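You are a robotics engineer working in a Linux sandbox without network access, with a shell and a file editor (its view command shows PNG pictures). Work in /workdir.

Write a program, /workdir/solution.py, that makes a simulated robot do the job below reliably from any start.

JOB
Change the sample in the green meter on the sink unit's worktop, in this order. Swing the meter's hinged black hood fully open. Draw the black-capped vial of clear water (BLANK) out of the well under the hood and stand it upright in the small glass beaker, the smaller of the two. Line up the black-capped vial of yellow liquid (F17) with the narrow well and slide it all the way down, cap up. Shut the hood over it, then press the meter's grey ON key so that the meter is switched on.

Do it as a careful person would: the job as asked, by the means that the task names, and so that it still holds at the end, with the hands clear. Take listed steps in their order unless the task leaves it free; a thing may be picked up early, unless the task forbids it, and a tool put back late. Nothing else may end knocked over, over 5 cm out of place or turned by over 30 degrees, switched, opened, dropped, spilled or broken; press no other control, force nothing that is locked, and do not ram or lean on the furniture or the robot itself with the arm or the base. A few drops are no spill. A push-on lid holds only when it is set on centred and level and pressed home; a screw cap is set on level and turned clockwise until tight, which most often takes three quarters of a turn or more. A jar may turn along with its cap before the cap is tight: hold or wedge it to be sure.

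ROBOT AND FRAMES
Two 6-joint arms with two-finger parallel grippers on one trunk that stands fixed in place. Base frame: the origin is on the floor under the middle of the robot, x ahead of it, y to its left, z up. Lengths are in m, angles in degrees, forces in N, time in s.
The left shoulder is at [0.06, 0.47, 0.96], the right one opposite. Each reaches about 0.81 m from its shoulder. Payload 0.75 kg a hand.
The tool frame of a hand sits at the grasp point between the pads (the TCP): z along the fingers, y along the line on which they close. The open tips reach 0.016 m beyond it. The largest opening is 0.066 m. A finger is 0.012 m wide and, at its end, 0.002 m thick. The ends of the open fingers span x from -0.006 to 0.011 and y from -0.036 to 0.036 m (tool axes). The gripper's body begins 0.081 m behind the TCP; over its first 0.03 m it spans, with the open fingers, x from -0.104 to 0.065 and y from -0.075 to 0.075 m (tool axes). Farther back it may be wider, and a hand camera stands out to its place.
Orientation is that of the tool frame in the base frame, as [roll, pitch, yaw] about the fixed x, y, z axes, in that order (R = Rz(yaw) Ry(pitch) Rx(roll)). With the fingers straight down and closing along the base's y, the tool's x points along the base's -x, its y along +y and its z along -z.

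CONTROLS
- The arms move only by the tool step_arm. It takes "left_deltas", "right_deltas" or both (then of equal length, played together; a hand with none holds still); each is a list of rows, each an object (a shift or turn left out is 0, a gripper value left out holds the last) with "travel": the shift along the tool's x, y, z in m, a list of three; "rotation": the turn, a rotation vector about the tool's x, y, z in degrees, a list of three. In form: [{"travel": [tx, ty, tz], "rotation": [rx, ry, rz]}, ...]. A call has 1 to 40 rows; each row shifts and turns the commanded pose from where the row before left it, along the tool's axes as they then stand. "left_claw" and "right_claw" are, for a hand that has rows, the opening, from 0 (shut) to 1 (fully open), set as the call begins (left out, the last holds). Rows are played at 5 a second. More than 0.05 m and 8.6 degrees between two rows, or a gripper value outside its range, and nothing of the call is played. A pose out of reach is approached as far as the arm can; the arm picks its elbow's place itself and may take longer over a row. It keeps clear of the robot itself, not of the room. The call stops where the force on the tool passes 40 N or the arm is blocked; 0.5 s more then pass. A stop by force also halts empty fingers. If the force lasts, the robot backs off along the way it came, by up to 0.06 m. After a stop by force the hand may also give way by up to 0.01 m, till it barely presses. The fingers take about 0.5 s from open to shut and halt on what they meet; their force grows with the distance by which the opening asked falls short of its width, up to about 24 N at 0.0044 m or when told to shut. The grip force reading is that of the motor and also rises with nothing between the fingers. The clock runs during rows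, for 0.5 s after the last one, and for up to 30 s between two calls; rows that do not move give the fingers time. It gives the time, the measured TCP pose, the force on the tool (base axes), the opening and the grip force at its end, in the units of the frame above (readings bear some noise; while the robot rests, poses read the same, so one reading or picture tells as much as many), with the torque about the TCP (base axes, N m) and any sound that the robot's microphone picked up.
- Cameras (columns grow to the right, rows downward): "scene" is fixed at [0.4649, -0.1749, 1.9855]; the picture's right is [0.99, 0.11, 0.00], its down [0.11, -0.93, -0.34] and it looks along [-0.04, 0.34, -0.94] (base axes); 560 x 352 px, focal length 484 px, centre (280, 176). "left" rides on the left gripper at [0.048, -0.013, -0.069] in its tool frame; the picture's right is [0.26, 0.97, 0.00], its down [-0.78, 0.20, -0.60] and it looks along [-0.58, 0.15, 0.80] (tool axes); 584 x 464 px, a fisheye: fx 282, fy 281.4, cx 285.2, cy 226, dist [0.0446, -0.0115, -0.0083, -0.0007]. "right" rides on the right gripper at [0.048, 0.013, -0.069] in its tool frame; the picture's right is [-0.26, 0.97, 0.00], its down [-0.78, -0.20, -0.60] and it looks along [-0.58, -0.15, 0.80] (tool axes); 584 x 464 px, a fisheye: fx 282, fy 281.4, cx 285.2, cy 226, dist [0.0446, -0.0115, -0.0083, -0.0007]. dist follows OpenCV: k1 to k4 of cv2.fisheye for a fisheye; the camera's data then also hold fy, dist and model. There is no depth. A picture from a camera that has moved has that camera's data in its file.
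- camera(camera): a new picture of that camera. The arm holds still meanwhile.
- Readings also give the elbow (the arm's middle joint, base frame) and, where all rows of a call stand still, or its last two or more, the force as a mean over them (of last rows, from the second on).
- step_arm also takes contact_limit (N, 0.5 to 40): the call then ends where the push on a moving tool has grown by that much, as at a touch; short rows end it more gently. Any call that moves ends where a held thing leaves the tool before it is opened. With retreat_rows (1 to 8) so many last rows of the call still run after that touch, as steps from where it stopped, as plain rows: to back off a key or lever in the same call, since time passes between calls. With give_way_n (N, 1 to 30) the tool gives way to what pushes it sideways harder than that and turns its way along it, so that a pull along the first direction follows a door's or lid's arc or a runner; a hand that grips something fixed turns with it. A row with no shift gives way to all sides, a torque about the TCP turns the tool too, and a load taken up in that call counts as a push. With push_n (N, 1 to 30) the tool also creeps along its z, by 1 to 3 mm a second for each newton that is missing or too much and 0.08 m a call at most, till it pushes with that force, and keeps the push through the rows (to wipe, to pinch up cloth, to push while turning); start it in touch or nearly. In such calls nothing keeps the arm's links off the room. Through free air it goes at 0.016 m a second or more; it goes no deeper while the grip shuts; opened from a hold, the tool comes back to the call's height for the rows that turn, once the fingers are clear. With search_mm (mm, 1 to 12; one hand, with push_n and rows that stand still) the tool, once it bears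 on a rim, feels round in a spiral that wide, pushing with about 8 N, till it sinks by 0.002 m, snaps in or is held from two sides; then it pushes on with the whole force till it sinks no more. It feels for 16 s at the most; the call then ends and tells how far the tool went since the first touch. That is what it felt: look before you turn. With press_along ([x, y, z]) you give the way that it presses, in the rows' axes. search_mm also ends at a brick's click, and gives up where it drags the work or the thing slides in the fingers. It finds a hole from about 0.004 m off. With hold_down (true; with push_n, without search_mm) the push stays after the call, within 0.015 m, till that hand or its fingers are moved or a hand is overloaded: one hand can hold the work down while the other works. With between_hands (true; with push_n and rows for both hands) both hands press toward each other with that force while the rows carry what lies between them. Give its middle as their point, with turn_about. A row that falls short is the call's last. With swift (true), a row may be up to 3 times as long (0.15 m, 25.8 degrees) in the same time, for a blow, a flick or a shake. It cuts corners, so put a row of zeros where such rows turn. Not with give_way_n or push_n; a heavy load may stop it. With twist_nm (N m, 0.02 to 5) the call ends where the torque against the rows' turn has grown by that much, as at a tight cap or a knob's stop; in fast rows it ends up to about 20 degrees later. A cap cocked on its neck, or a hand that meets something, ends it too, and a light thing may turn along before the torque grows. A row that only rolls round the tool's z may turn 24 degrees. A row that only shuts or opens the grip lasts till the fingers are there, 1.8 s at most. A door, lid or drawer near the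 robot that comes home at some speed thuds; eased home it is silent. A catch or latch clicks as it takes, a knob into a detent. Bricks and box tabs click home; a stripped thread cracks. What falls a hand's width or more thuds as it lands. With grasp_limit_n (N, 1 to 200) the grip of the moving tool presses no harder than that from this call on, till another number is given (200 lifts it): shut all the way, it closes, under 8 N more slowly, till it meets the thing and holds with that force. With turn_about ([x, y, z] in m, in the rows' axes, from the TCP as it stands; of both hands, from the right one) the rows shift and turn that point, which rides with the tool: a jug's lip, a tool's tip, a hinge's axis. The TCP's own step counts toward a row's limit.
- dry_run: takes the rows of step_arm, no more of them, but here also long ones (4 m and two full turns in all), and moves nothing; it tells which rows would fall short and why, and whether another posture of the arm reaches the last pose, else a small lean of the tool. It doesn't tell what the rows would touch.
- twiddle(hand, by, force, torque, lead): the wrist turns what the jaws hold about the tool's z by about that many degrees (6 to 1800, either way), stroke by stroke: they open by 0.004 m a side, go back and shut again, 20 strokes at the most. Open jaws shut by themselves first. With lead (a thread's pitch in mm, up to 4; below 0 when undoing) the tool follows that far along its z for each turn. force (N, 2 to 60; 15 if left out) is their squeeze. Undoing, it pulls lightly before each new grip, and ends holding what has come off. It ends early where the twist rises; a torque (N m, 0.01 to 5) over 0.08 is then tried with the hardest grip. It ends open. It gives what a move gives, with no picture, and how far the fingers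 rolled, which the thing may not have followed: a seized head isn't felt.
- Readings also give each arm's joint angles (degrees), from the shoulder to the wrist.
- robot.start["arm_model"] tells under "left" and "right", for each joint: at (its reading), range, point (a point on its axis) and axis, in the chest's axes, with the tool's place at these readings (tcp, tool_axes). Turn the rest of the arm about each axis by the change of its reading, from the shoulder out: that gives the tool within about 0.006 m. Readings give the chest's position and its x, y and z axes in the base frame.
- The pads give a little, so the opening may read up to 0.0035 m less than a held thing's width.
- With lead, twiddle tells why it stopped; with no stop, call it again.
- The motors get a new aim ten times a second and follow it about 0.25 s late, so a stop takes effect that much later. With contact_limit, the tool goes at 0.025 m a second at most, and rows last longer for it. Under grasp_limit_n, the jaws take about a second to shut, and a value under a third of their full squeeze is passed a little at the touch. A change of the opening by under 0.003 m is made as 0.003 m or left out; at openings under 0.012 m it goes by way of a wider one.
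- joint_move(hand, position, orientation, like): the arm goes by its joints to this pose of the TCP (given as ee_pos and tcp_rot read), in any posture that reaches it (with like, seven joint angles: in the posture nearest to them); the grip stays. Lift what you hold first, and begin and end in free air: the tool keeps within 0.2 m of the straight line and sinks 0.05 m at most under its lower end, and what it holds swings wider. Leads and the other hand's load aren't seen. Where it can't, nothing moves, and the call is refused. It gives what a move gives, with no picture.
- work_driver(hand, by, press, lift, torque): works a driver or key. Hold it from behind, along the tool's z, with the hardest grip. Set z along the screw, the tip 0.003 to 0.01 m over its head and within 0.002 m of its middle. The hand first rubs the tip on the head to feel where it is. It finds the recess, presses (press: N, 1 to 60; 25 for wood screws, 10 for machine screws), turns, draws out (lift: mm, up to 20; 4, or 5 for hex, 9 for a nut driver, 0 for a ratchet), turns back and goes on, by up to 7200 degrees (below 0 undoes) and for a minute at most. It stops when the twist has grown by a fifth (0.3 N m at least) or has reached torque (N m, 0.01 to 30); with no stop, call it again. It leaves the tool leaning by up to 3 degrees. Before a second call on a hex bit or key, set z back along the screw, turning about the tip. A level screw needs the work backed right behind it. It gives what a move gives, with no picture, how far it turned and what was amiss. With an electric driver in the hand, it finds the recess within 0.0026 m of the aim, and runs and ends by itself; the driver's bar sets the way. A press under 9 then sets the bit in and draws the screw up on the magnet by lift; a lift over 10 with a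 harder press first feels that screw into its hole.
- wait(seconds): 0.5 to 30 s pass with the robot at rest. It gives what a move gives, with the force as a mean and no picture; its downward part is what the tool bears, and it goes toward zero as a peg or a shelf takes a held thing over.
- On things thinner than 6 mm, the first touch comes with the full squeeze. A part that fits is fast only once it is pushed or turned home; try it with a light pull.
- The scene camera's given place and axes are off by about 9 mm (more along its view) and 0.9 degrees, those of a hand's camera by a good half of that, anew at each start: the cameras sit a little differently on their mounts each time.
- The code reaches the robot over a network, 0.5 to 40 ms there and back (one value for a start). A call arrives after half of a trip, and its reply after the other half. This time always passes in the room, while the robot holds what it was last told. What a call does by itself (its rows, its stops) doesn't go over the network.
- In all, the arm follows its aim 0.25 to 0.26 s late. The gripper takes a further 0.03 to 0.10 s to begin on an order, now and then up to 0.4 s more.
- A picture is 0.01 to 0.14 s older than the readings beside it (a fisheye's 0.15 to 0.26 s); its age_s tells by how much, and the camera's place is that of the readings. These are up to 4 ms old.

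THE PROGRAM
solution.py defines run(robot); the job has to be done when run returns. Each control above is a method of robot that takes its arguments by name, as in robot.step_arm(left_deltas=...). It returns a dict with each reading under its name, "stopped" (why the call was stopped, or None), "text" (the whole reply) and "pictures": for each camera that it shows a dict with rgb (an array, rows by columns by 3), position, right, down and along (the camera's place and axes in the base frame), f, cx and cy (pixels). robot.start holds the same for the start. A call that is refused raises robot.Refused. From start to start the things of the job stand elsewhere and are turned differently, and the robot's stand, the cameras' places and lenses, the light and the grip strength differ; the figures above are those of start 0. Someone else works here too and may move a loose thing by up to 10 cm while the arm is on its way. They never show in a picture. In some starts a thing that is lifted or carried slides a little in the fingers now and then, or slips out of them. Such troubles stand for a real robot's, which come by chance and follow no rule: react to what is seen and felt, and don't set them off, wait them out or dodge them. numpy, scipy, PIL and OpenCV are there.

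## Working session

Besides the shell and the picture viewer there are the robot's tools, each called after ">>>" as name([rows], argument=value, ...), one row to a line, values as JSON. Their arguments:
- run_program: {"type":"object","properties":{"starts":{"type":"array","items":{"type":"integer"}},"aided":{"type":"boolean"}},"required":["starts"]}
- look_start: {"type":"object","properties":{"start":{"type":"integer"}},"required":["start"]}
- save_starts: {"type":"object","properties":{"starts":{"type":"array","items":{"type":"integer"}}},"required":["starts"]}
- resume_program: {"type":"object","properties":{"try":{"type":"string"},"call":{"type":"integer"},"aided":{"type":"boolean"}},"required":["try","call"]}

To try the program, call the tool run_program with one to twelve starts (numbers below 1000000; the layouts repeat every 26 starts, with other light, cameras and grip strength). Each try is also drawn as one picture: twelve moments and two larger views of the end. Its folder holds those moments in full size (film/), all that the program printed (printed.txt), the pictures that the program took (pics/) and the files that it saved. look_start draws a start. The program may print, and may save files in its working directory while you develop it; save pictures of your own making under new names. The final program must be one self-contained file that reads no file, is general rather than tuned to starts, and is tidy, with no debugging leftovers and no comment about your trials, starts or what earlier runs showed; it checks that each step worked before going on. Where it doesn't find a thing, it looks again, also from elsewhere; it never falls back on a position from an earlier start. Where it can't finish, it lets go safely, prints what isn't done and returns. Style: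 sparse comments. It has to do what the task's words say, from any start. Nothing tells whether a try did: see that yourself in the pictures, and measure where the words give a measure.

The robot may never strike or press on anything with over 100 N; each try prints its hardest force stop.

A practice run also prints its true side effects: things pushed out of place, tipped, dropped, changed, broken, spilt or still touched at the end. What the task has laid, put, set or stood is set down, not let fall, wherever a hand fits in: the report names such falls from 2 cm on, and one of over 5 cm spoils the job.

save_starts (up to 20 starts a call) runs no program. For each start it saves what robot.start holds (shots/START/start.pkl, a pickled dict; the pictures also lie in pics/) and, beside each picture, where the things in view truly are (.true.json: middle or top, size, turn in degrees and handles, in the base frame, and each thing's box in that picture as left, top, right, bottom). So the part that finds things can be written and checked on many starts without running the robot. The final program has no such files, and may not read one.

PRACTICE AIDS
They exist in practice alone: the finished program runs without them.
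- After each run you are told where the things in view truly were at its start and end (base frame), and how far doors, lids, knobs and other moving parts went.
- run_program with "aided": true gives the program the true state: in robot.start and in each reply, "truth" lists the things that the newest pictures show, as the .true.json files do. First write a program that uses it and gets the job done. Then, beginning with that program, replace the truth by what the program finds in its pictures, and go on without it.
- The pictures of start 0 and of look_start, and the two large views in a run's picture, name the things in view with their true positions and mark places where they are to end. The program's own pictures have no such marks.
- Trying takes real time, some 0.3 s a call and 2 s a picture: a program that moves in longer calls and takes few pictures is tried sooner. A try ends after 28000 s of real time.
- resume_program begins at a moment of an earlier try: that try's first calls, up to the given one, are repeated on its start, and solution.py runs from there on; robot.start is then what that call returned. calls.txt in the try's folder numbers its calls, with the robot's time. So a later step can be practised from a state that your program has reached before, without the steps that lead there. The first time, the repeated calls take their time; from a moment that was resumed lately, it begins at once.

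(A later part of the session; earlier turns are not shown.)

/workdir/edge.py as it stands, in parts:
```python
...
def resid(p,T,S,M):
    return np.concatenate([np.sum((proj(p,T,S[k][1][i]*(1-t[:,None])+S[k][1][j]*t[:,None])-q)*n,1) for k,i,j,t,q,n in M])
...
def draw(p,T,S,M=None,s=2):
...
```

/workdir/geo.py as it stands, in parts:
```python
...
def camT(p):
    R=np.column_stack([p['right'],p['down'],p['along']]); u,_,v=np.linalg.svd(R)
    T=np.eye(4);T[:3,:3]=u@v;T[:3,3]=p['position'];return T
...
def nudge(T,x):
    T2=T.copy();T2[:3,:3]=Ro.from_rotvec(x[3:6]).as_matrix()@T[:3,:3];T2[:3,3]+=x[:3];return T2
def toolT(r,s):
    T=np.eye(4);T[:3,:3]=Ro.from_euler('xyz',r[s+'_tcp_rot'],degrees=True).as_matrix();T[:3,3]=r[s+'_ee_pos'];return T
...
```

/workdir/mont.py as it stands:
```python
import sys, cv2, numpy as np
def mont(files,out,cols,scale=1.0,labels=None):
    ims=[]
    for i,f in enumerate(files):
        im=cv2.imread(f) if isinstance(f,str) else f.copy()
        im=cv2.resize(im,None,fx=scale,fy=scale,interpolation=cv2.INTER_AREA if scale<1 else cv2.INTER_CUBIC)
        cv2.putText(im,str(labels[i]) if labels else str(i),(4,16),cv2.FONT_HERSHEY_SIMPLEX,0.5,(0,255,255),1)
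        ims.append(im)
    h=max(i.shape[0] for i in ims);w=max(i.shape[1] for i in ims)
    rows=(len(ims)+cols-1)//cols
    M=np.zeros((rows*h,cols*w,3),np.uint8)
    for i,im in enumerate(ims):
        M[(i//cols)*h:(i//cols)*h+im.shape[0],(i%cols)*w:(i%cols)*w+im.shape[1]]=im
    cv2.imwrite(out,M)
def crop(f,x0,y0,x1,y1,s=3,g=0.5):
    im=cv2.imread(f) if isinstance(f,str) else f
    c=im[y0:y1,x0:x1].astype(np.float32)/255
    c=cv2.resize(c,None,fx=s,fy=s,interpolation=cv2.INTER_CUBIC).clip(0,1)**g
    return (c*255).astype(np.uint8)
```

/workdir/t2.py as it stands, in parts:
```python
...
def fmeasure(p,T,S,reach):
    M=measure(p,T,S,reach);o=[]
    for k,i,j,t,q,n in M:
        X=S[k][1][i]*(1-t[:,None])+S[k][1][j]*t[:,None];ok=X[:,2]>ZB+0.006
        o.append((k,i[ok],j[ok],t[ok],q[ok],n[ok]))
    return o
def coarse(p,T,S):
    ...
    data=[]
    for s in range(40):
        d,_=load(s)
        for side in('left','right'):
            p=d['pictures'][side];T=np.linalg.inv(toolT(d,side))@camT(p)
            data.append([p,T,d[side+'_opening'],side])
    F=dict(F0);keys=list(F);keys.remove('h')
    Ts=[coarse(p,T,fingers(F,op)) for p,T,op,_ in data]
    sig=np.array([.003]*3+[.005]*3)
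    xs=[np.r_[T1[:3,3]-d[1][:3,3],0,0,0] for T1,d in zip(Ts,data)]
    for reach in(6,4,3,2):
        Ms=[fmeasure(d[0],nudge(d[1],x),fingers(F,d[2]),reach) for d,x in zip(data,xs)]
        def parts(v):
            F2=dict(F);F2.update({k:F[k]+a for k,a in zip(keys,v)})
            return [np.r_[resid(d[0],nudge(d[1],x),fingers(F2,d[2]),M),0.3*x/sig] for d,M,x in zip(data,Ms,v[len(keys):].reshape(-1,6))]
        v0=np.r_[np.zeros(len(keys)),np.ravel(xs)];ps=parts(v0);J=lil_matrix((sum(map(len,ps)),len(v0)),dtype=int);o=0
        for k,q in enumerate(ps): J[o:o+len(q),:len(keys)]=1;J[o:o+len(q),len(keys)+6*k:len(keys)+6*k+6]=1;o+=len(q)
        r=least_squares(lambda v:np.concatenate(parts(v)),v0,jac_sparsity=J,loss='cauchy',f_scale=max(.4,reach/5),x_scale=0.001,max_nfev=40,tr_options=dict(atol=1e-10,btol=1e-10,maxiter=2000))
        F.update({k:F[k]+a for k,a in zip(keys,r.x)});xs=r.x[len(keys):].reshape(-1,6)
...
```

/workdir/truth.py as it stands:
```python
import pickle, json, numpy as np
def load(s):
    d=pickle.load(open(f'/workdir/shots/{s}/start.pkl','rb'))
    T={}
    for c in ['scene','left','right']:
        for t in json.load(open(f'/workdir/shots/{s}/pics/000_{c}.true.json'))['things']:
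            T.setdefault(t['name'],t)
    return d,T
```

View /workdir/v/a.png

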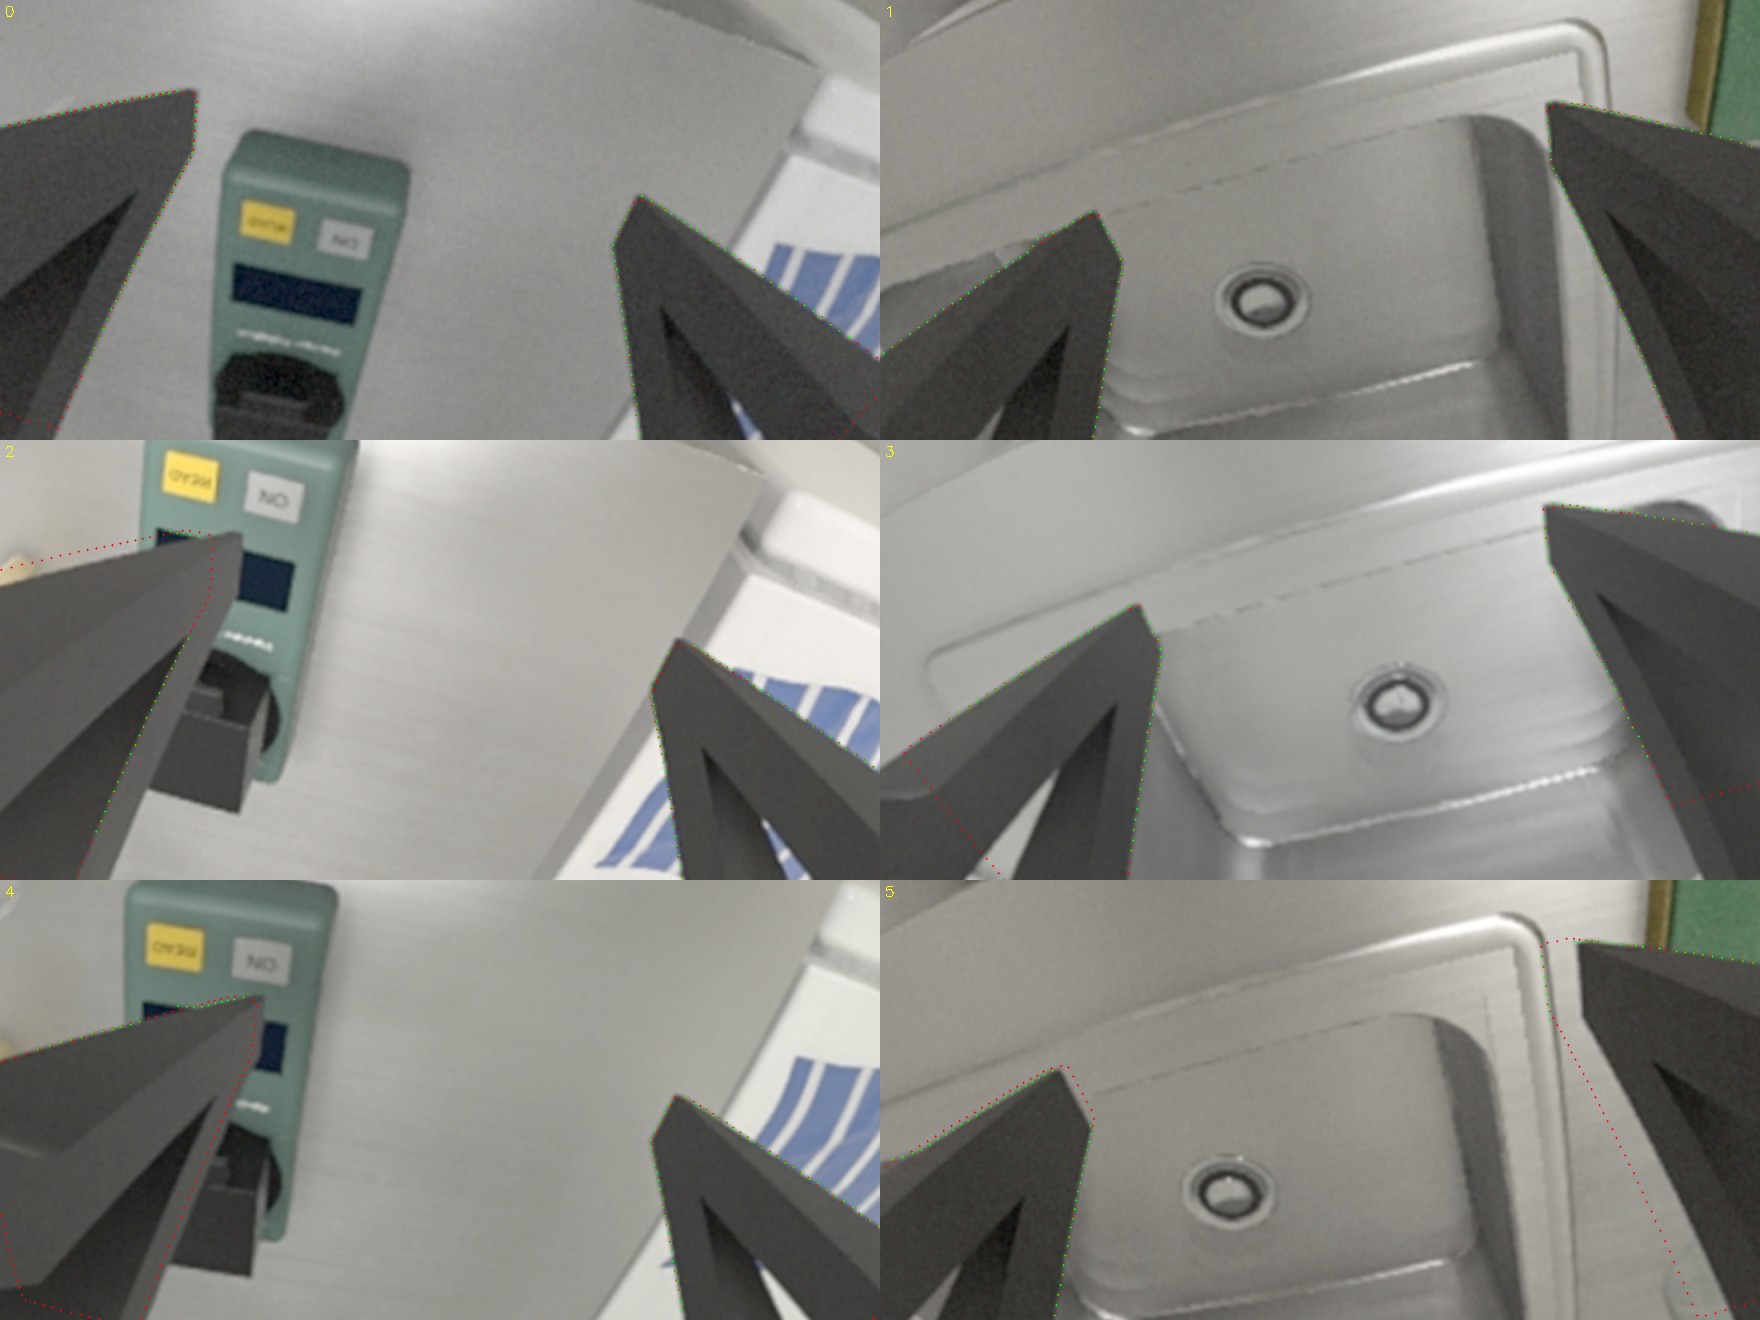

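```bash
cd /workdir && cat > base.py <<'E'
import numpy as np, pickle, time, os
from scipy.spatial.transform import Rotation as Ro
np.set_printoptions(precision=4, suppress=True)

def tool_R(az, tilt):
    a, t = np.radians(az), np.radians(tilt)
    r = np.array([np.cos(a), np.sin(a), 0.0])
    z = np.sin(t) * r + np.array([0, 0, -np.cos(t)])
    y = np.array([-np.sin(a), np.cos(a), 0.0])
    return np.column_stack([np.cross(y, z), y, z])

class X:
    def __init__(s, robot):
        s.robot = robot; s.r = robot.start; s.log = []
        s.T = {t['name']: t for t in robot.start.get('truth', [])}
    def pose(s, side):
        return np.array(s.r[side + '_ee_pos']), Ro.from_euler('xyz', s.r[side + '_tcp_rot'], degrees=True).as_matrix()
    def move(s, side, p1, R1, step=0.025, claw=None, **kw):
        p1 = np.array(p1, float)
        p0, R0 = s.pose(side)
        rv = Ro.from_matrix(R0.T @ R1).as_rotvec()
        n = int(max(1, np.ceil(np.linalg.norm(p1 - p0) / step), np.ceil(np.degrees(np.linalg.norm(rv)) / 6)))
        rows = []
        for i in range(n):
            Ri = R0 @ Ro.from_rotvec(rv * i / n).as_matrix()
            rows.append({'travel': (Ri.T @ (p1 - p0) / n).tolist(), 'rotation': np.degrees(rv / n).tolist()})
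        if claw is not None: kw[side + '_claw'] = claw
        s.r = s.robot.step_arm(**{side + '_deltas': rows}, **kw)
        p, R = s.pose(side)
        print('move', side, p1, 'err', (p - p1) * 1000, np.degrees(Ro.from_matrix(R @ R1.T).as_rotvec()).round(1), s.r['stopped'], s.r[side + '_contact_force'])
    def claw(s, side, c):
        s.r = s.robot.step_arm(**{side + '_deltas': [{'travel': [0, 0, 0]}] * 3, side + '_claw': c})
    def shot(s, cam):
        r = s.robot.camera(camera=cam)
        s.log.append((cam, r['pictures'][cam], {k: v for k, v in s.r.items() if k not in ('pictures', 'truth', 'arm_model')}, r.get('truth')))
        return r
    def save(s):
        pickle.dump(s.log, open('log.pkl', 'wb'))
E
cat base.py - > solution.py <<'E'

def run(robot):
    x = X(robot)
    x.move('left', (0.40, 0.40, 1.15), tool_R(0, 50))
    x.move('right', (0.40, -0.3, 1.15), tool_R(0, 50))
    for side in ('left', 'right'):
        for c in (0.03, 0.25, 0.5, 0.75, 1.0):
            x.claw(side, c); x.shot(side)
    x.move('left', (0.40, 0.08, 1.14), tool_R(0, 0))
    x.move('right', (0.40, -0.14, 1.12), tool_R(90, 45))
    x.shot('right')
    x.move('left', (0.40, 0.08, 1.14), tool_R(-45, 0))
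    x.shot('right')
    x.move('left', (0.40, 0.1, 1.14), tool_R(-90, 0))
    x.shot('right')
    x.shot('scene')
    x.save()
E
```

```text
(no output)
```

>>> run_program(starts=[1,4,13,14], aided=true)

```text
start 1: the program ran to its end; ended at 27 s after 30 calls; force stops 0; side effects: none; picture: runs/005_start1/film.png
truly, at the start (base frame, m): meter hood middle [0.481, 0.3, 0.99], turned to -0.0 degrees (shut 0.0, open 100.0); small beaker middle [0.338, 0.051, 0.946], turned 11.0 degrees; sample vial middle [0.463, 0.15, 0.945], turned 90.0 degrees; meter power key middle [0.348, 0.32, 0.963], slid to -0.0 (shut 0.0, open 0.002); meter read key middle [0.348, 0.28, 0.963], slid to -0.0 (shut 0.0, open 0.002); turbidity meter middle [0.43, 0.3, 0.936], turned 0.0 degrees; vial cap middle [0.463, 0.15, 0.977], turned 90.0 degrees; sponge middle [0.4, -0.15, 0.926]
truly, at the end (base frame, m): meter hood middle [0.481, 0.3, 0.99], turned to -0.0 degrees (shut 0.0, open 100.0); small beaker middle [0.338, 0.051, 0.946], turned 11.0 degrees; sample vial middle [0.463, 0.15, 0.945], turned 90.0 degrees; meter well top [0.483, 0.3, 0.922], turned 0.0 degrees; meter power key middle [0.348, 0.32, 0.963], slid to -0.0 (shut 0.0, open 0.002); vial cap middle [0.463, 0.15, 0.977], turned 90.0 degrees; sponge middle [0.4, -0.15, 0.926]; meter read key middle [0.348, 0.28, 0.963], slid to -0.0 (shut 0.0, open 0.002); waste jug middle [0.623, -0.05, 0.982], turned 100.0 degrees; turbidity meter middle [0.43, 0.3, 0.936], turned 0.0 degrees; top sink unit drawer middle [0.525, 0.228, 0.787], slid to 0.0 (shut 0.0, open 0.475); large beaker middle [0.763, 0.048, 0.965], turned 90.0 degrees; conical flask middle [0.756, 0.1, 1.432], turned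 -90.0 degrees
truly, parts that move: meter hood turns from 0 (shut) to 100 (open) degrees: -0 at the start, -0 to -0 on the way, -0 at the end; meter power key slides from 0 (shut) to 2 (open) mm: -0 at the start, -0 to -0 on the way, -0 at the end; meter read key slides from 0 (shut) to 2 (open) mm: -0 at the start, -0 to -0 on the way, -0 at the end; top sink unit drawer slides from 0 (shut) to 475 (open) mm: 0 at the start, 0 to 0 on the way, 0 at the end; tap spout turns from 0 (shut) to 60 (open) degrees: 0 at the start, 0 to 0 on the way, 0 at the end
move left [0.4  0.4  1.15] err [ 1.3  0.5 -1.8] [0.1 1.2 0.5] None [10.5, -2.8, 7.7]
move right [ 0.4  -0.3   1.15] err [-3.3 -1.8  2.9] [ 0.4 -0.  -0.1] None [-0.2, -0.8, 7.3]
move left [0.4  0.08 1.14] err [ 2.4 43.8  1.6] [ 0.6 -6.9  0.1] None [-5.6, 6.5, -3.6]
move right [ 0.4  -0.14  1.12] err [ 1.8 -2.  -0.5] [-0.5  0.  -0.4] None [-14.2, -6.8, -7.4]
move left [0.4  0.08 1.14] err [ 0.9 42.4  5.6] [-3.  -6.8 42.6] None [-4.5, 5.5, -3.4]
move left [0.4  0.1  1.14] err [-1.5 18.3 -0.5] [-4.1 -4.6 72.7] None [-4.6, 4.5, -0.9]

start 4: the program ran to its end; ended at 25 s after 30 calls; force stops 2, the hardest at 40 N; side effects: none; picture: runs/005_start4/film.png
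truly, at the start (base frame, m): meter hood middle [0.487, 0.2, 0.99], turned to -0.0 degrees (shut 0.0, open 100.0); small beaker middle [0.352, -0.007, 0.946], turned 119.0 degrees; sample vial middle [0.469, 0.05, 0.945], turned 90.0 degrees; meter well top [0.489, 0.2, 0.922], turned 0.0 degrees; meter power key middle [0.354, 0.22, 0.963], slid to -0.0 (shut 0.0, open 0.002); meter read key middle [0.354, 0.18, 0.963], slid to -0.0 (shut 0.0, open 0.002); turbidity meter middle [0.436, 0.2, 0.936], turned 0.0 degrees; vial cap middle [0.469, 0.05, 0.977], turned 90.0 degrees; sponge middle [0.4, -0.25, 0.926]
truly, at the end (base frame, m): meter hood middle [0.487, 0.2, 0.99], turned to -0.0 degrees (shut 0.0, open 100.0); small beaker middle [0.352, -0.007, 0.946], turned 119.0 degrees; sample vial middle [0.469, 0.05, 0.945], turned 90.0 degrees; meter well top [0.489, 0.2, 0.922], turned 0.0 degrees; vial cap middle [0.469, 0.05, 0.977], turned 90.0 degrees; turbidity meter middle [0.436, 0.2, 0.936], turned 0.0 degrees; sponge middle [0.4, -0.25, 0.926]; waste jug middle [0.629, -0.15, 0.982], turned 100.0 degrees; jar lid middle [0.789, 0.25, 0.966], turned 90.0 degrees; large beaker middle [0.769, -0.052, 0.965], turned 90.0 degrees; teaspoon middle [0.789, 0.1, 0.917], turned 90.0 degrees; sugar jar middle [0.789, 0.25, 0.94], turned 90.0 degrees
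truly, parts that move: meter hood turns from 0 (shut) to 100 (open) degrees: -0 at the start, -0 to -0 on the way, -0 at the end; meter power key slides from 0 (shut) to 2 (open) mm: -0 at the start, -0 to -0 on the way, -0 at the end; meter read key slides from 0 (shut) to 2 (open) mm: -0 at the start, -0 to -0 on the way, -0 at the end
move left [0.4  0.4  1.15] err [ 1.3  1.4 -3.3] [-0.4  1.2  0. ] None [9.9, -5.0, 7.6]
move right [ 0.4  -0.3   1.15] err [ 0.2 -0.4  3. ] [-0.1  0.1 -0.3] None [0.7, 0.5, 7.9]
move left [0.4  0.08 1.14] err [ 6.7 36.5 10.7] [ -1.9 -10.6  -0.1] None [-10.8, 15.0, -22.7]
move right [ 0.4  -0.14  1.12] err [   0.3 -150.    24.6] [  2.9  -4.2 -85.9] stopped in row 3 (left hand): the force on the tool passed its limit at 40 N (the readings are from after the stop); the commanded pose is now the measured one [-2.3, -5.2, -6.9]
move left [0.4  0.08 1.14] err [13.  25.4 -0.3] [-7.2 -9.1 41.8] None [-5.9, 6.4, -10.3]
move left [0.4  0.1  1.14] err [11.7  6.2 -2.3] [-9.6 -6.  83. ] stopped in row 3 (left hand): the force on the tool passed its limit at 40 N (the readings are from after the stop); the commanded pose is now the measured one [0.4, 0.4, -2.4]

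start 13: the program ran to its end; ended at 27 s after 30 calls; force stops 0; side effects: none; picture: runs/005_start13/film.png
truly, at the start (base frame, m): meter hood middle [0.447, 0.25, 0.99], turned to -0.0 degrees (shut 0.0, open 100.0); small beaker middle [0.374, 0.08, 0.946], turned -88.0 degrees; sample vial middle [0.429, 0.1, 0.945], turned 90.0 degrees; meter power key middle [0.314, 0.27, 0.963], slid to -0.0 (shut 0.0, open 0.002); meter read key middle [0.314, 0.23, 0.963], slid to -0.0 (shut 0.0, open 0.002); turbidity meter middle [0.396, 0.25, 0.936], turned 0.0 degrees; vial cap middle [0.429, 0.1, 0.977], turned 90.0 degrees; sponge middle [0.4, -0.2, 0.926]
truly, at the end (base frame, m): meter hood middle [0.447, 0.25, 0.99], turned to -0.0 degrees (shut 0.0, open 100.0); small beaker middle [0.374, 0.08, 0.946], turned -88.0 degrees; sample vial middle [0.429, 0.1, 0.945], turned 90.0 degrees; meter well top [0.449, 0.25, 0.922], turned 0.0 degrees; meter power key middle [0.314, 0.27, 0.963], slid to -0.0 (shut 0.0, open 0.002); vial cap middle [0.429, 0.1, 0.977], turned 90.0 degrees; sponge middle [0.4, -0.2, 0.926]; meter read key middle [0.314, 0.23, 0.963], slid to -0.0 (shut 0.0, open 0.002); waste jug middle [0.589, -0.1, 0.982], turned 100.0 degrees; turbidity meter middle [0.396, 0.25, 0.936], turned 0.0 degrees; top sink unit drawer middle [0.525, 0.178, 0.787], slid to 0.0 (shut 0.0, open 0.475); large beaker middle [0.729, -0.002, 0.965], turned 90.0 degrees; teaspoon middle [0.749, 0.15, 0.917], turned 90.0 degrees; jar lid middle [0.749, 0.3, 0.966], turned 90.0 degrees; sugar jar middle [0.749, 0.3, 0.94], turned 90.0 degrees
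truly, parts that move: meter hood turns from 0 (shut) to 100 (open) degrees: -0 at the start, -0 to -0 on the way, -0 at the end; meter power key slides from 0 (shut) to 2 (open) mm: -0 at the start, -0 to -0 on the way, -0 at the end; meter read key slides from 0 (shut) to 2 (open) mm: -0 at the start, -0 to -0 on the way, -0 at the end; top sink unit drawer slides from 0 (shut) to 475 (open) mm: 0 at the start, 0 to 0 on the way, 0 at the end; tap spout turns from 0 (shut) to 60 (open) degrees: 0 at the start, 0 to 0 on the way, 0 at the end
move left [0.4  0.4  1.15] err [ 1.4 -2.6 -3.3] [-0.1  1.3 -0.3] None [7.5, -4.5, 7.0]
move right [ 0.4  -0.3   1.15] err [-3.1 -1.8  3.6] [ 0.2 -0.  -0.5] None [0.3, 0.3, 7.0]
move left [0.4  0.08 1.14] err [-0.5 43.4  5.8] [ 0.2 -7.5  0. ] None [-9.3, 11.0, -7.8]
move right [ 0.4  -0.14  1.12] err [ 0.9 -3.  -2.2] [-0.6  0.  -0.3] None [-14.5, -8.0, -8.2]
move left [0.4  0.08 1.14] err [-1.8 41.   4.3] [-2.8 -6.5 42.3] None [-7.0, 8.2, -4.7]
move left [0.4  0.1  1.14] err [-3.6 18.2  3.6] [-4.6 -4.7 72.8] None [-0.7, -0.1, 2.3]

start 14: the program ran to its end; ended at 27 s after 30 calls; force stops 0; side effects: none; picture: runs/005_start14/film.png
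truly, at the start (base frame, m): meter hood middle [0.455, 0.2, 0.99], turned to -0.0 degrees (shut 0.0, open 100.0); small beaker middle [0.355, -0.019, 0.946], turned -82.0 degrees; sample vial middle [0.437, 0.05, 0.945], turned 90.0 degrees; meter power key middle [0.322, 0.22, 0.963], slid to -0.0 (shut 0.0, open 0.002); meter read key middle [0.322, 0.18, 0.963], slid to -0.0 (shut 0.0, open 0.002); turbidity meter middle [0.404, 0.2, 0.936], turned 0.0 degrees; vial cap middle [0.437, 0.05, 0.977], turned 90.0 degrees; sponge middle [0.4, -0.25, 0.926]
truly, at the end (base frame, m): meter hood middle [0.455, 0.2, 0.99], turned to -0.0 degrees (shut 0.0, open 100.0); small beaker middle [0.355, -0.019, 0.946], turned -82.0 degrees; sample vial middle [0.437, 0.05, 0.945], turned 90.0 degrees; meter well top [0.457, 0.2, 0.922], turned 0.0 degrees; meter power key middle [0.322, 0.22, 0.963], slid to -0.0 (shut 0.0, open 0.002); vial cap middle [0.437, 0.05, 0.977], turned 90.0 degrees; meter read key middle [0.322, 0.18, 0.963], slid to -0.0 (shut 0.0, open 0.002); turbidity meter middle [0.404, 0.2, 0.936], turned 0.0 degrees; waste jug middle [0.597, -0.15, 0.982], turned 100.0 degrees; large beaker middle [0.737, -0.052, 0.965], turned 90.0 degrees; jar lid middle [0.757, 0.25, 0.966], turned 90.0 degrees; teaspoon middle [0.757, 0.1, 0.917], turned 90.0 degrees; sugar jar middle [0.757, 0.25, 0.94], turned 90.0 degrees
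truly, parts that move: meter hood turns from 0 (shut) to 100 (open) degrees: -0 at the start, -0 to -0 on the way, -0 at the end; meter power key slides from 0 (shut) to 2 (open) mm: -0 at the start, -0 to -0 on the way, -0 at the end; meter read key slides from 0 (shut) to 2 (open) mm: -0 at the start, -0 to -0 on the way, -0 at the end
move left [0.4  0.4  1.15] err [ 0.3 -0.7 -3. ] [ 0.   0.9 -0.1] None [8.9, -3.7, 7.5]
move right [ 0.4  -0.3   1.15] err [-1.1 -0.7  3.8] [ 0.1 -0.1 -0.2] None [-0.4, 0.6, 7.1]
move left [0.4  0.08 1.14] err [ 0.9 44.   3.6] [ 0.3 -7.   0.1] None [-6.5, 8.8, -5.2]
move right [ 0.4  -0.14  1.12] err [ 0.4 -3.8 -3. ] [-0.6  0.1 -0.4] None [-12.6, -6.8, -7.2]
move left [0.4  0.08 1.14] err [  2.9  37.9 -13.3] [-0.5 -5.5 42.5] None [6.3, -7.2, -0.3]
move left [0.4  0.1  1.14] err [ 0.5 17.  -8. ] [-3.3 -4.7 75.6] None [4.3, -7.5, 0.2]
```

```bash
cd /workdir && python3 -c "
from mont import *
import pickle
log=pickle.load(open('runs/005_start1/log.pkl','rb'))
ims=[crop(l[1]['rgb'][...,::-1].copy(),0,0,584,464,1.5,0.5) for l in [log[1],log[4],log[10],log[12]]]
mont(ims,'v/a.png',2)
print([l[2][l[0]+'_opening'] for l in log[:10]])
"
```

```text
[0.0015, 0.0164, 0.0335, 0.0493, 0.066, 0.0028, 0.0167, 0.0329, 0.0499, 0.0657]
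```

View /workdir/v/a.png

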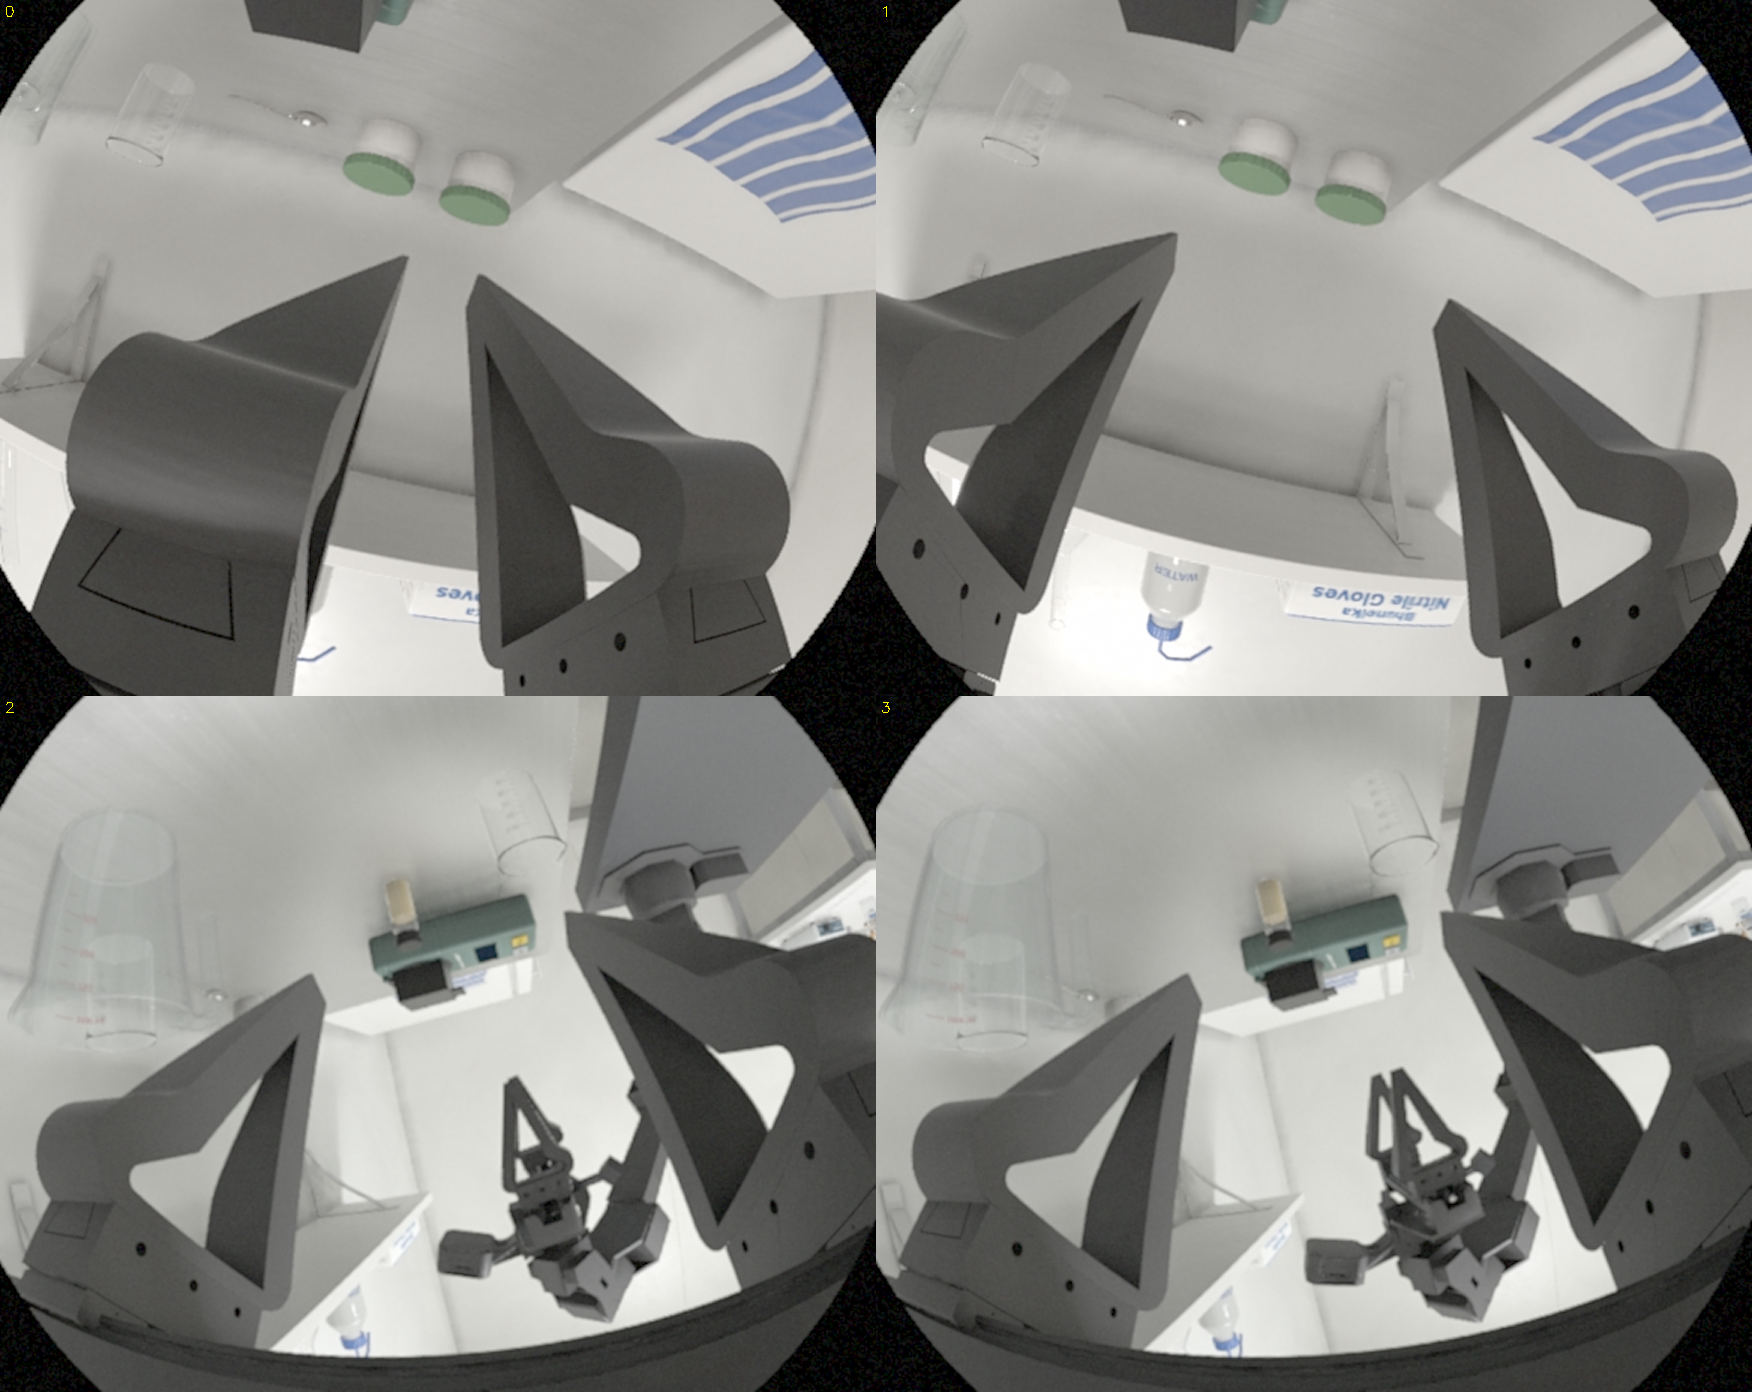

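```bash
cd /workdir && cat > t3.py <<'E'
from edge import *
from mont import *
from truth import *
import t2
from t2 import coarse,fmeasure
t2.ZB=-0.028
def fingers(F,op):
    out=[]
    for s in(-1,1):
        h=op/2+F['h']
        V=np.array([[x,s*y,F['zt']] for x in(F['xa'],F['xb']) for y in(h,h+F['t'])]+[[x,s*y,t2.ZB] for x in(F['xc'],F['xd']) for y in(h,h+F['w'])])
        out.append(('f',V,-1,3))
    return out
F=dict(zt=0.016,xa=-0.0048,xb=0.0057,t=0.0007,xc=-0.0125,xd=0.017,w=0.0165,h=0.0)
groups=[]
for s in(1,4,13,14):
    log=pickle.load(open(f'runs/005_start{s}/log.pkl','rb'))
    for o in(0,5):
        side=log[o][0]
        T=np.linalg.inv(toolT(log[o+4][2],side))@camT(log[o+4][1])
        groups.append((T,[(l[1],l[2][side+'_opening']) for l in log[o+1:o+5]]))
xs=[np.r_[coarse(g[-1][0],T,fingers(F,g[-1][1]))[:3,3]-T[:3,3],0,0,0] for T,g in groups]
keys=['xb','t','xc','xd','w','h'];sig=np.array([.004]*3+[.007]*3)
for reach in(8,6,4,3,2,2):
    Ms=[[fmeasure(p,nudge(T,x),fingers(F,op),reach) for p,op in g] for (T,g),x in zip(groups,xs)]
    def f(v):
        F2=dict(F);F2.update({k:F[k]+a for k,a in zip(keys,v)});X=v[len(keys):].reshape(-1,6)
        rr=np.concatenate([resid(p,nudge(T,x),fingers(F2,op),M) for (T,g),Mg,x in zip(groups,Ms,X) for (p,op),M in zip(g,Mg)])
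        c=max(.4,reach/5)
        return np.r_[np.sign(rr)*c*np.sqrt(np.log1p((rr/c)**2)),(X/sig).ravel()]
    r=least_squares(f,np.r_[np.zeros(len(keys)),np.ravel(xs)],x_scale=0.001,max_nfev=15)
    F.update({k:F[k]+a for k,a in zip(keys,r.x)});xs=r.x[len(keys):].reshape(-1,6)
    print(reach,np.median(np.abs(r.fun)),{k:round(float(v),4) for k,v in F.items()})
print(xs*1000,xs.mean(0)*1000)
T,g=groups[0]
mont([draw(p,nudge(T,xs[0]),fingers(F,op),M,3)[350:900,300:1400] for (p,op),M in zip(g,Ms[0])],'v/a.png',2,0.8)
E
time python3 t3.py
```

```text
8 0.2850567874403403 {'zt': 0.016, 'xa': -0.0048, 'xb': 0.0066, 't': -0.0008, 'xc': -0.0103, 'xd': 0.0164, 'w': 0.0156, 'h': 0.0015}
6 0.1514734429695644 {'zt': 0.016, 'xa': -0.0048, 'xb': 0.0043, 't': -0.0035, 'xc': -0.0181, 'xd': 0.0145, 'w': 0.016, 'h': 0.0034}
4 0.16307450555190164 {'zt': 0.016, 'xa': -0.0048, 'xb': 0.0043, 't': -0.0039, 'xc': -0.0194, 'xd': 0.0146, 'w': 0.0155, 'h': 0.004}
3 0.16262442999551557 {'zt': 0.016, 'xa': -0.0048, 'xb': 0.0043, 't': -0.004, 'xc': -0.0197, 'xd': 0.0146, 'w': 0.0155, 'h': 0.0041}
2 0.1538453284371773 {'zt': 0.016, 'xa': -0.0048, 'xb': 0.0042, 't': -0.0041, 'xc': -0.0199, 'xd': 0.0144, 'w': 0.0156, 'h': 0.0041}
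2 0.15407746950156667 {'zt': 0.016, 'xa': -0.0048, 'xb': 0.0042, 't': -0.0041, 'xc': -0.02, 'xd': 0.0144, 'w': 0.0157, 'h': 0.0041}
[[  0.3621  -0.7206  -1.9218   4.5554 -11.8497   3.9959]
 [ -0.3866  -2.7396 -10.0071  -0.2456  -4.4164   4.8085]
 [  4.2699  -2.2453  -3.1482   5.4816   0.513    9.1607]
 [ -2.5369   4.232    4.4339  -9.3206   0.1818   2.5413]
 [ -2.0108   6.3943  -0.0606   5.389    5.8424   1.6524]
 [  1.2823   3.3418   0.6506  -3.9187  -2.5078  -3.1411]
 [ -4.0338  -1.1839   2.228    9.7225  10.5644  -1.5381]
 [ -3.7351   3.3502   7.081    2.2135  -3.6464   1.3889]] [-0.8486  1.3036 -0.093   1.7346 -0.6648  2.3586]
real	0m16.991s
user	0m23.310s
sys	0m0.420s
```

View /workdir/v/a.png

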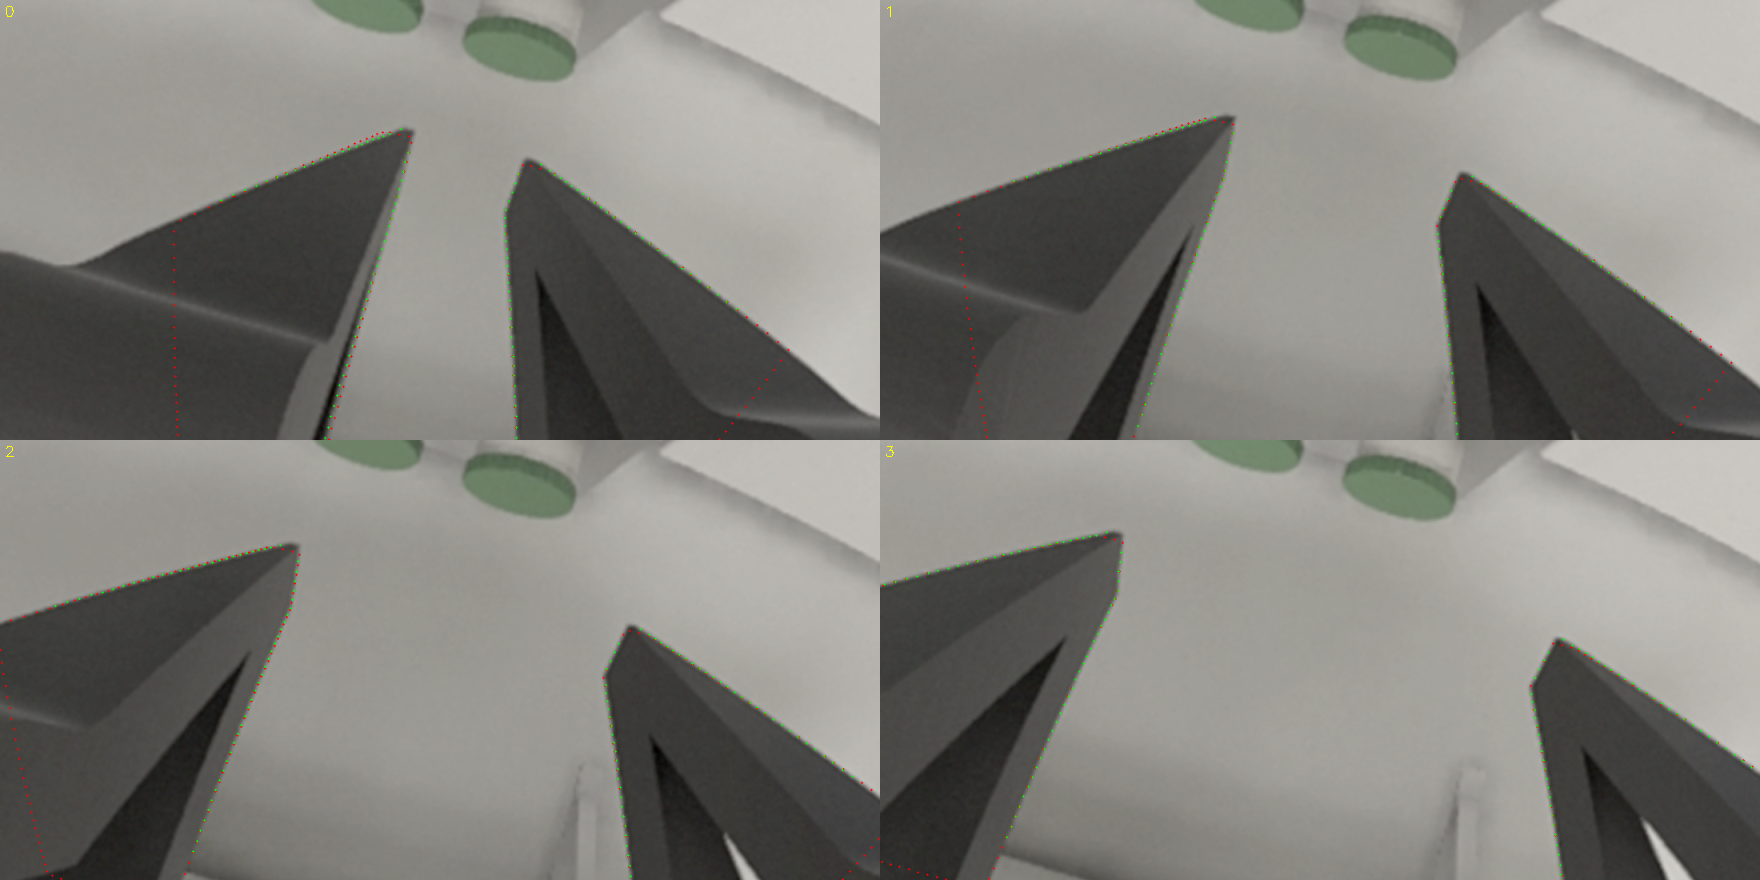

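```bash
cd /workdir && python3 - <<'E'
import re
s=open('t3.py').read()
s=s.replace("for y in(h,h+F['w'])])","for y in(h+F['hb'],h+F['w'])])").replace("F=dict(zt=0.016,xa=-0.0048,xb=0.0057,t=0.0007,xc=-0.0125,xd=0.017,w=0.0165,h=0.0)","F=dict(zt=0.016,xa=-0.0048,xb=0.0050,t=0.001,xc=-0.0125,xd=0.017,w=0.019,h=0.0,hb=0.003)").replace("keys=['xb','t','xc','xd','w','h']","keys=['xb','t','xc','xd','w','h','hb']")
s+='''
X=[]
for s in range(40):
    d,_=load(s)
    for side in('left','right'):
        p=d['pictures'][side];T=np.linalg.inv(toolT(d,side))@camT(p);S=fingers(F,d[side+'_opening'])
        x=np.r_[coarse(p,T,S)[:3,3]-T[:3,3],0,0,0]
        for reach in(5,3,2):
            M=fmeasure(p,nudge(T,x),S,reach)
            def f(x):
                rr=resid(p,nudge(T,x),S,M);c=max(.4,reach/5)
                return np.r_[np.sign(rr)*c*np.sqrt(np.log1p((rr/c)**2)),x/sig]
            r=least_squares(f,x,x_scale=0.001);x=r.x
        X.append(np.r_[x*1000,np.sum(np.abs(r.fun[:-6])<0.4)])
X=np.array(X);print(np.sort(X[:,6]));g=X[:,6]>70
print(X[g].mean(0),X[g].std(0),np.abs(X[g]).max(0))
'''
open('t3.py','w').write(s)
E
python3 t3.py
```

```text
8 0.11875270407967933 {'zt': 0.016, 'xa': -0.0048, 'xb': 0.0051, 't': 0.0018, 'xc': -0.0195, 'xd': 0.014, 'w': 0.0214, 'h': -0.0001, 'hb': 0.0042}
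6 0.11970982359643256 {'zt': 0.016, 'xa': -0.0048, 'xb': 0.005, 't': 0.0019, 'xc': -0.0206, 'xd': 0.0138, 'w': 0.0211, 'h': -0.0, 'hb': 0.0044}
4 0.1124093684297905 {'zt': 0.016, 'xa': -0.0048, 'xb': 0.0051, 't': 0.0018, 'xc': -0.0205, 'xd': 0.0138, 'w': 0.0211, 'h': -0.0, 'hb': 0.0044}
3 0.11032413246973412 {'zt': 0.016, 'xa': -0.0048, 'xb': 0.005, 't': 0.0018, 'xc': -0.0205, 'xd': 0.0138, 'w': 0.0211, 'h': -0.0, 'hb': 0.0043}
2 0.10633416578753395 {'zt': 0.016, 'xa': -0.0048, 'xb': 0.005, 't': 0.0019, 'xc': -0.0205, 'xd': 0.0138, 'w': 0.0212, 'h': -0.0, 'hb': 0.0043}
2 0.10618724759704981 {'zt': 0.016, 'xa': -0.0048, 'xb': 0.005, 't': 0.0019, 'xc': -0.0205, 'xd': 0.0138, 'w': 0.0212, 'h': -0.0, 'hb': 0.0043}
[[  0.2416  -1.013   -1.7218   2.2549 -12.8146   1.8716]
 [ -0.7525  -2.5477  -9.9822   1.1708  -1.2491   6.0867]
 [  4.2418  -2.5852  -2.9033   3.2024  -2.1129   6.5909]
 [ -2.7996   4.6419   4.6016  -6.0503   1.1122   5.7786]
 [ -2.1885   6.2869   0.0214   4.529    6.6212   0.8024]
 [  1.1102   3.6774   0.8576  -1.356   -3.0382  -0.6229]
 [ -4.4519  -1.4981   2.3371   7.1059  14.4596  -3.9753]
 [ -4.0275   3.7285   7.314    5.6264  -2.3796   4.3333]] [-1.0783  1.3363  0.0655  2.0604  0.0748  2.6082]
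[ 76.  86.  87.  88.  89.  97.  98.  98.  99.  99. 100. 102. 102. 104. 105. 108. 109. 109. 109. 110. 110. 110. 110. 112. 112. 113. 113. 114. 116. 116. 116.
 117. 117. 118. 118. 118. 121. 121. 121. 121. 121. 122. 122. 123. 124. 124. 125. 125. 126. 126. 126. 126. 127. 127. 127. 127. 128. 128. 129. 129. 130. 131.
 131. 131. 132. 134. 135. 135. 135. 136. 137. 138. 139. 140. 140. 143. 144. 145. 145. 147.]
[ -3.9072   0.4624   0.8695  -0.6989  -0.8304   0.6114 119.3625] [ 4.4149  2.9667  5.0849  3.7047  4.4262  8.4657 15.2539] [ 13.0426   7.7812  11.2439  13.039   11.0241  24.2549 147.    ]
```

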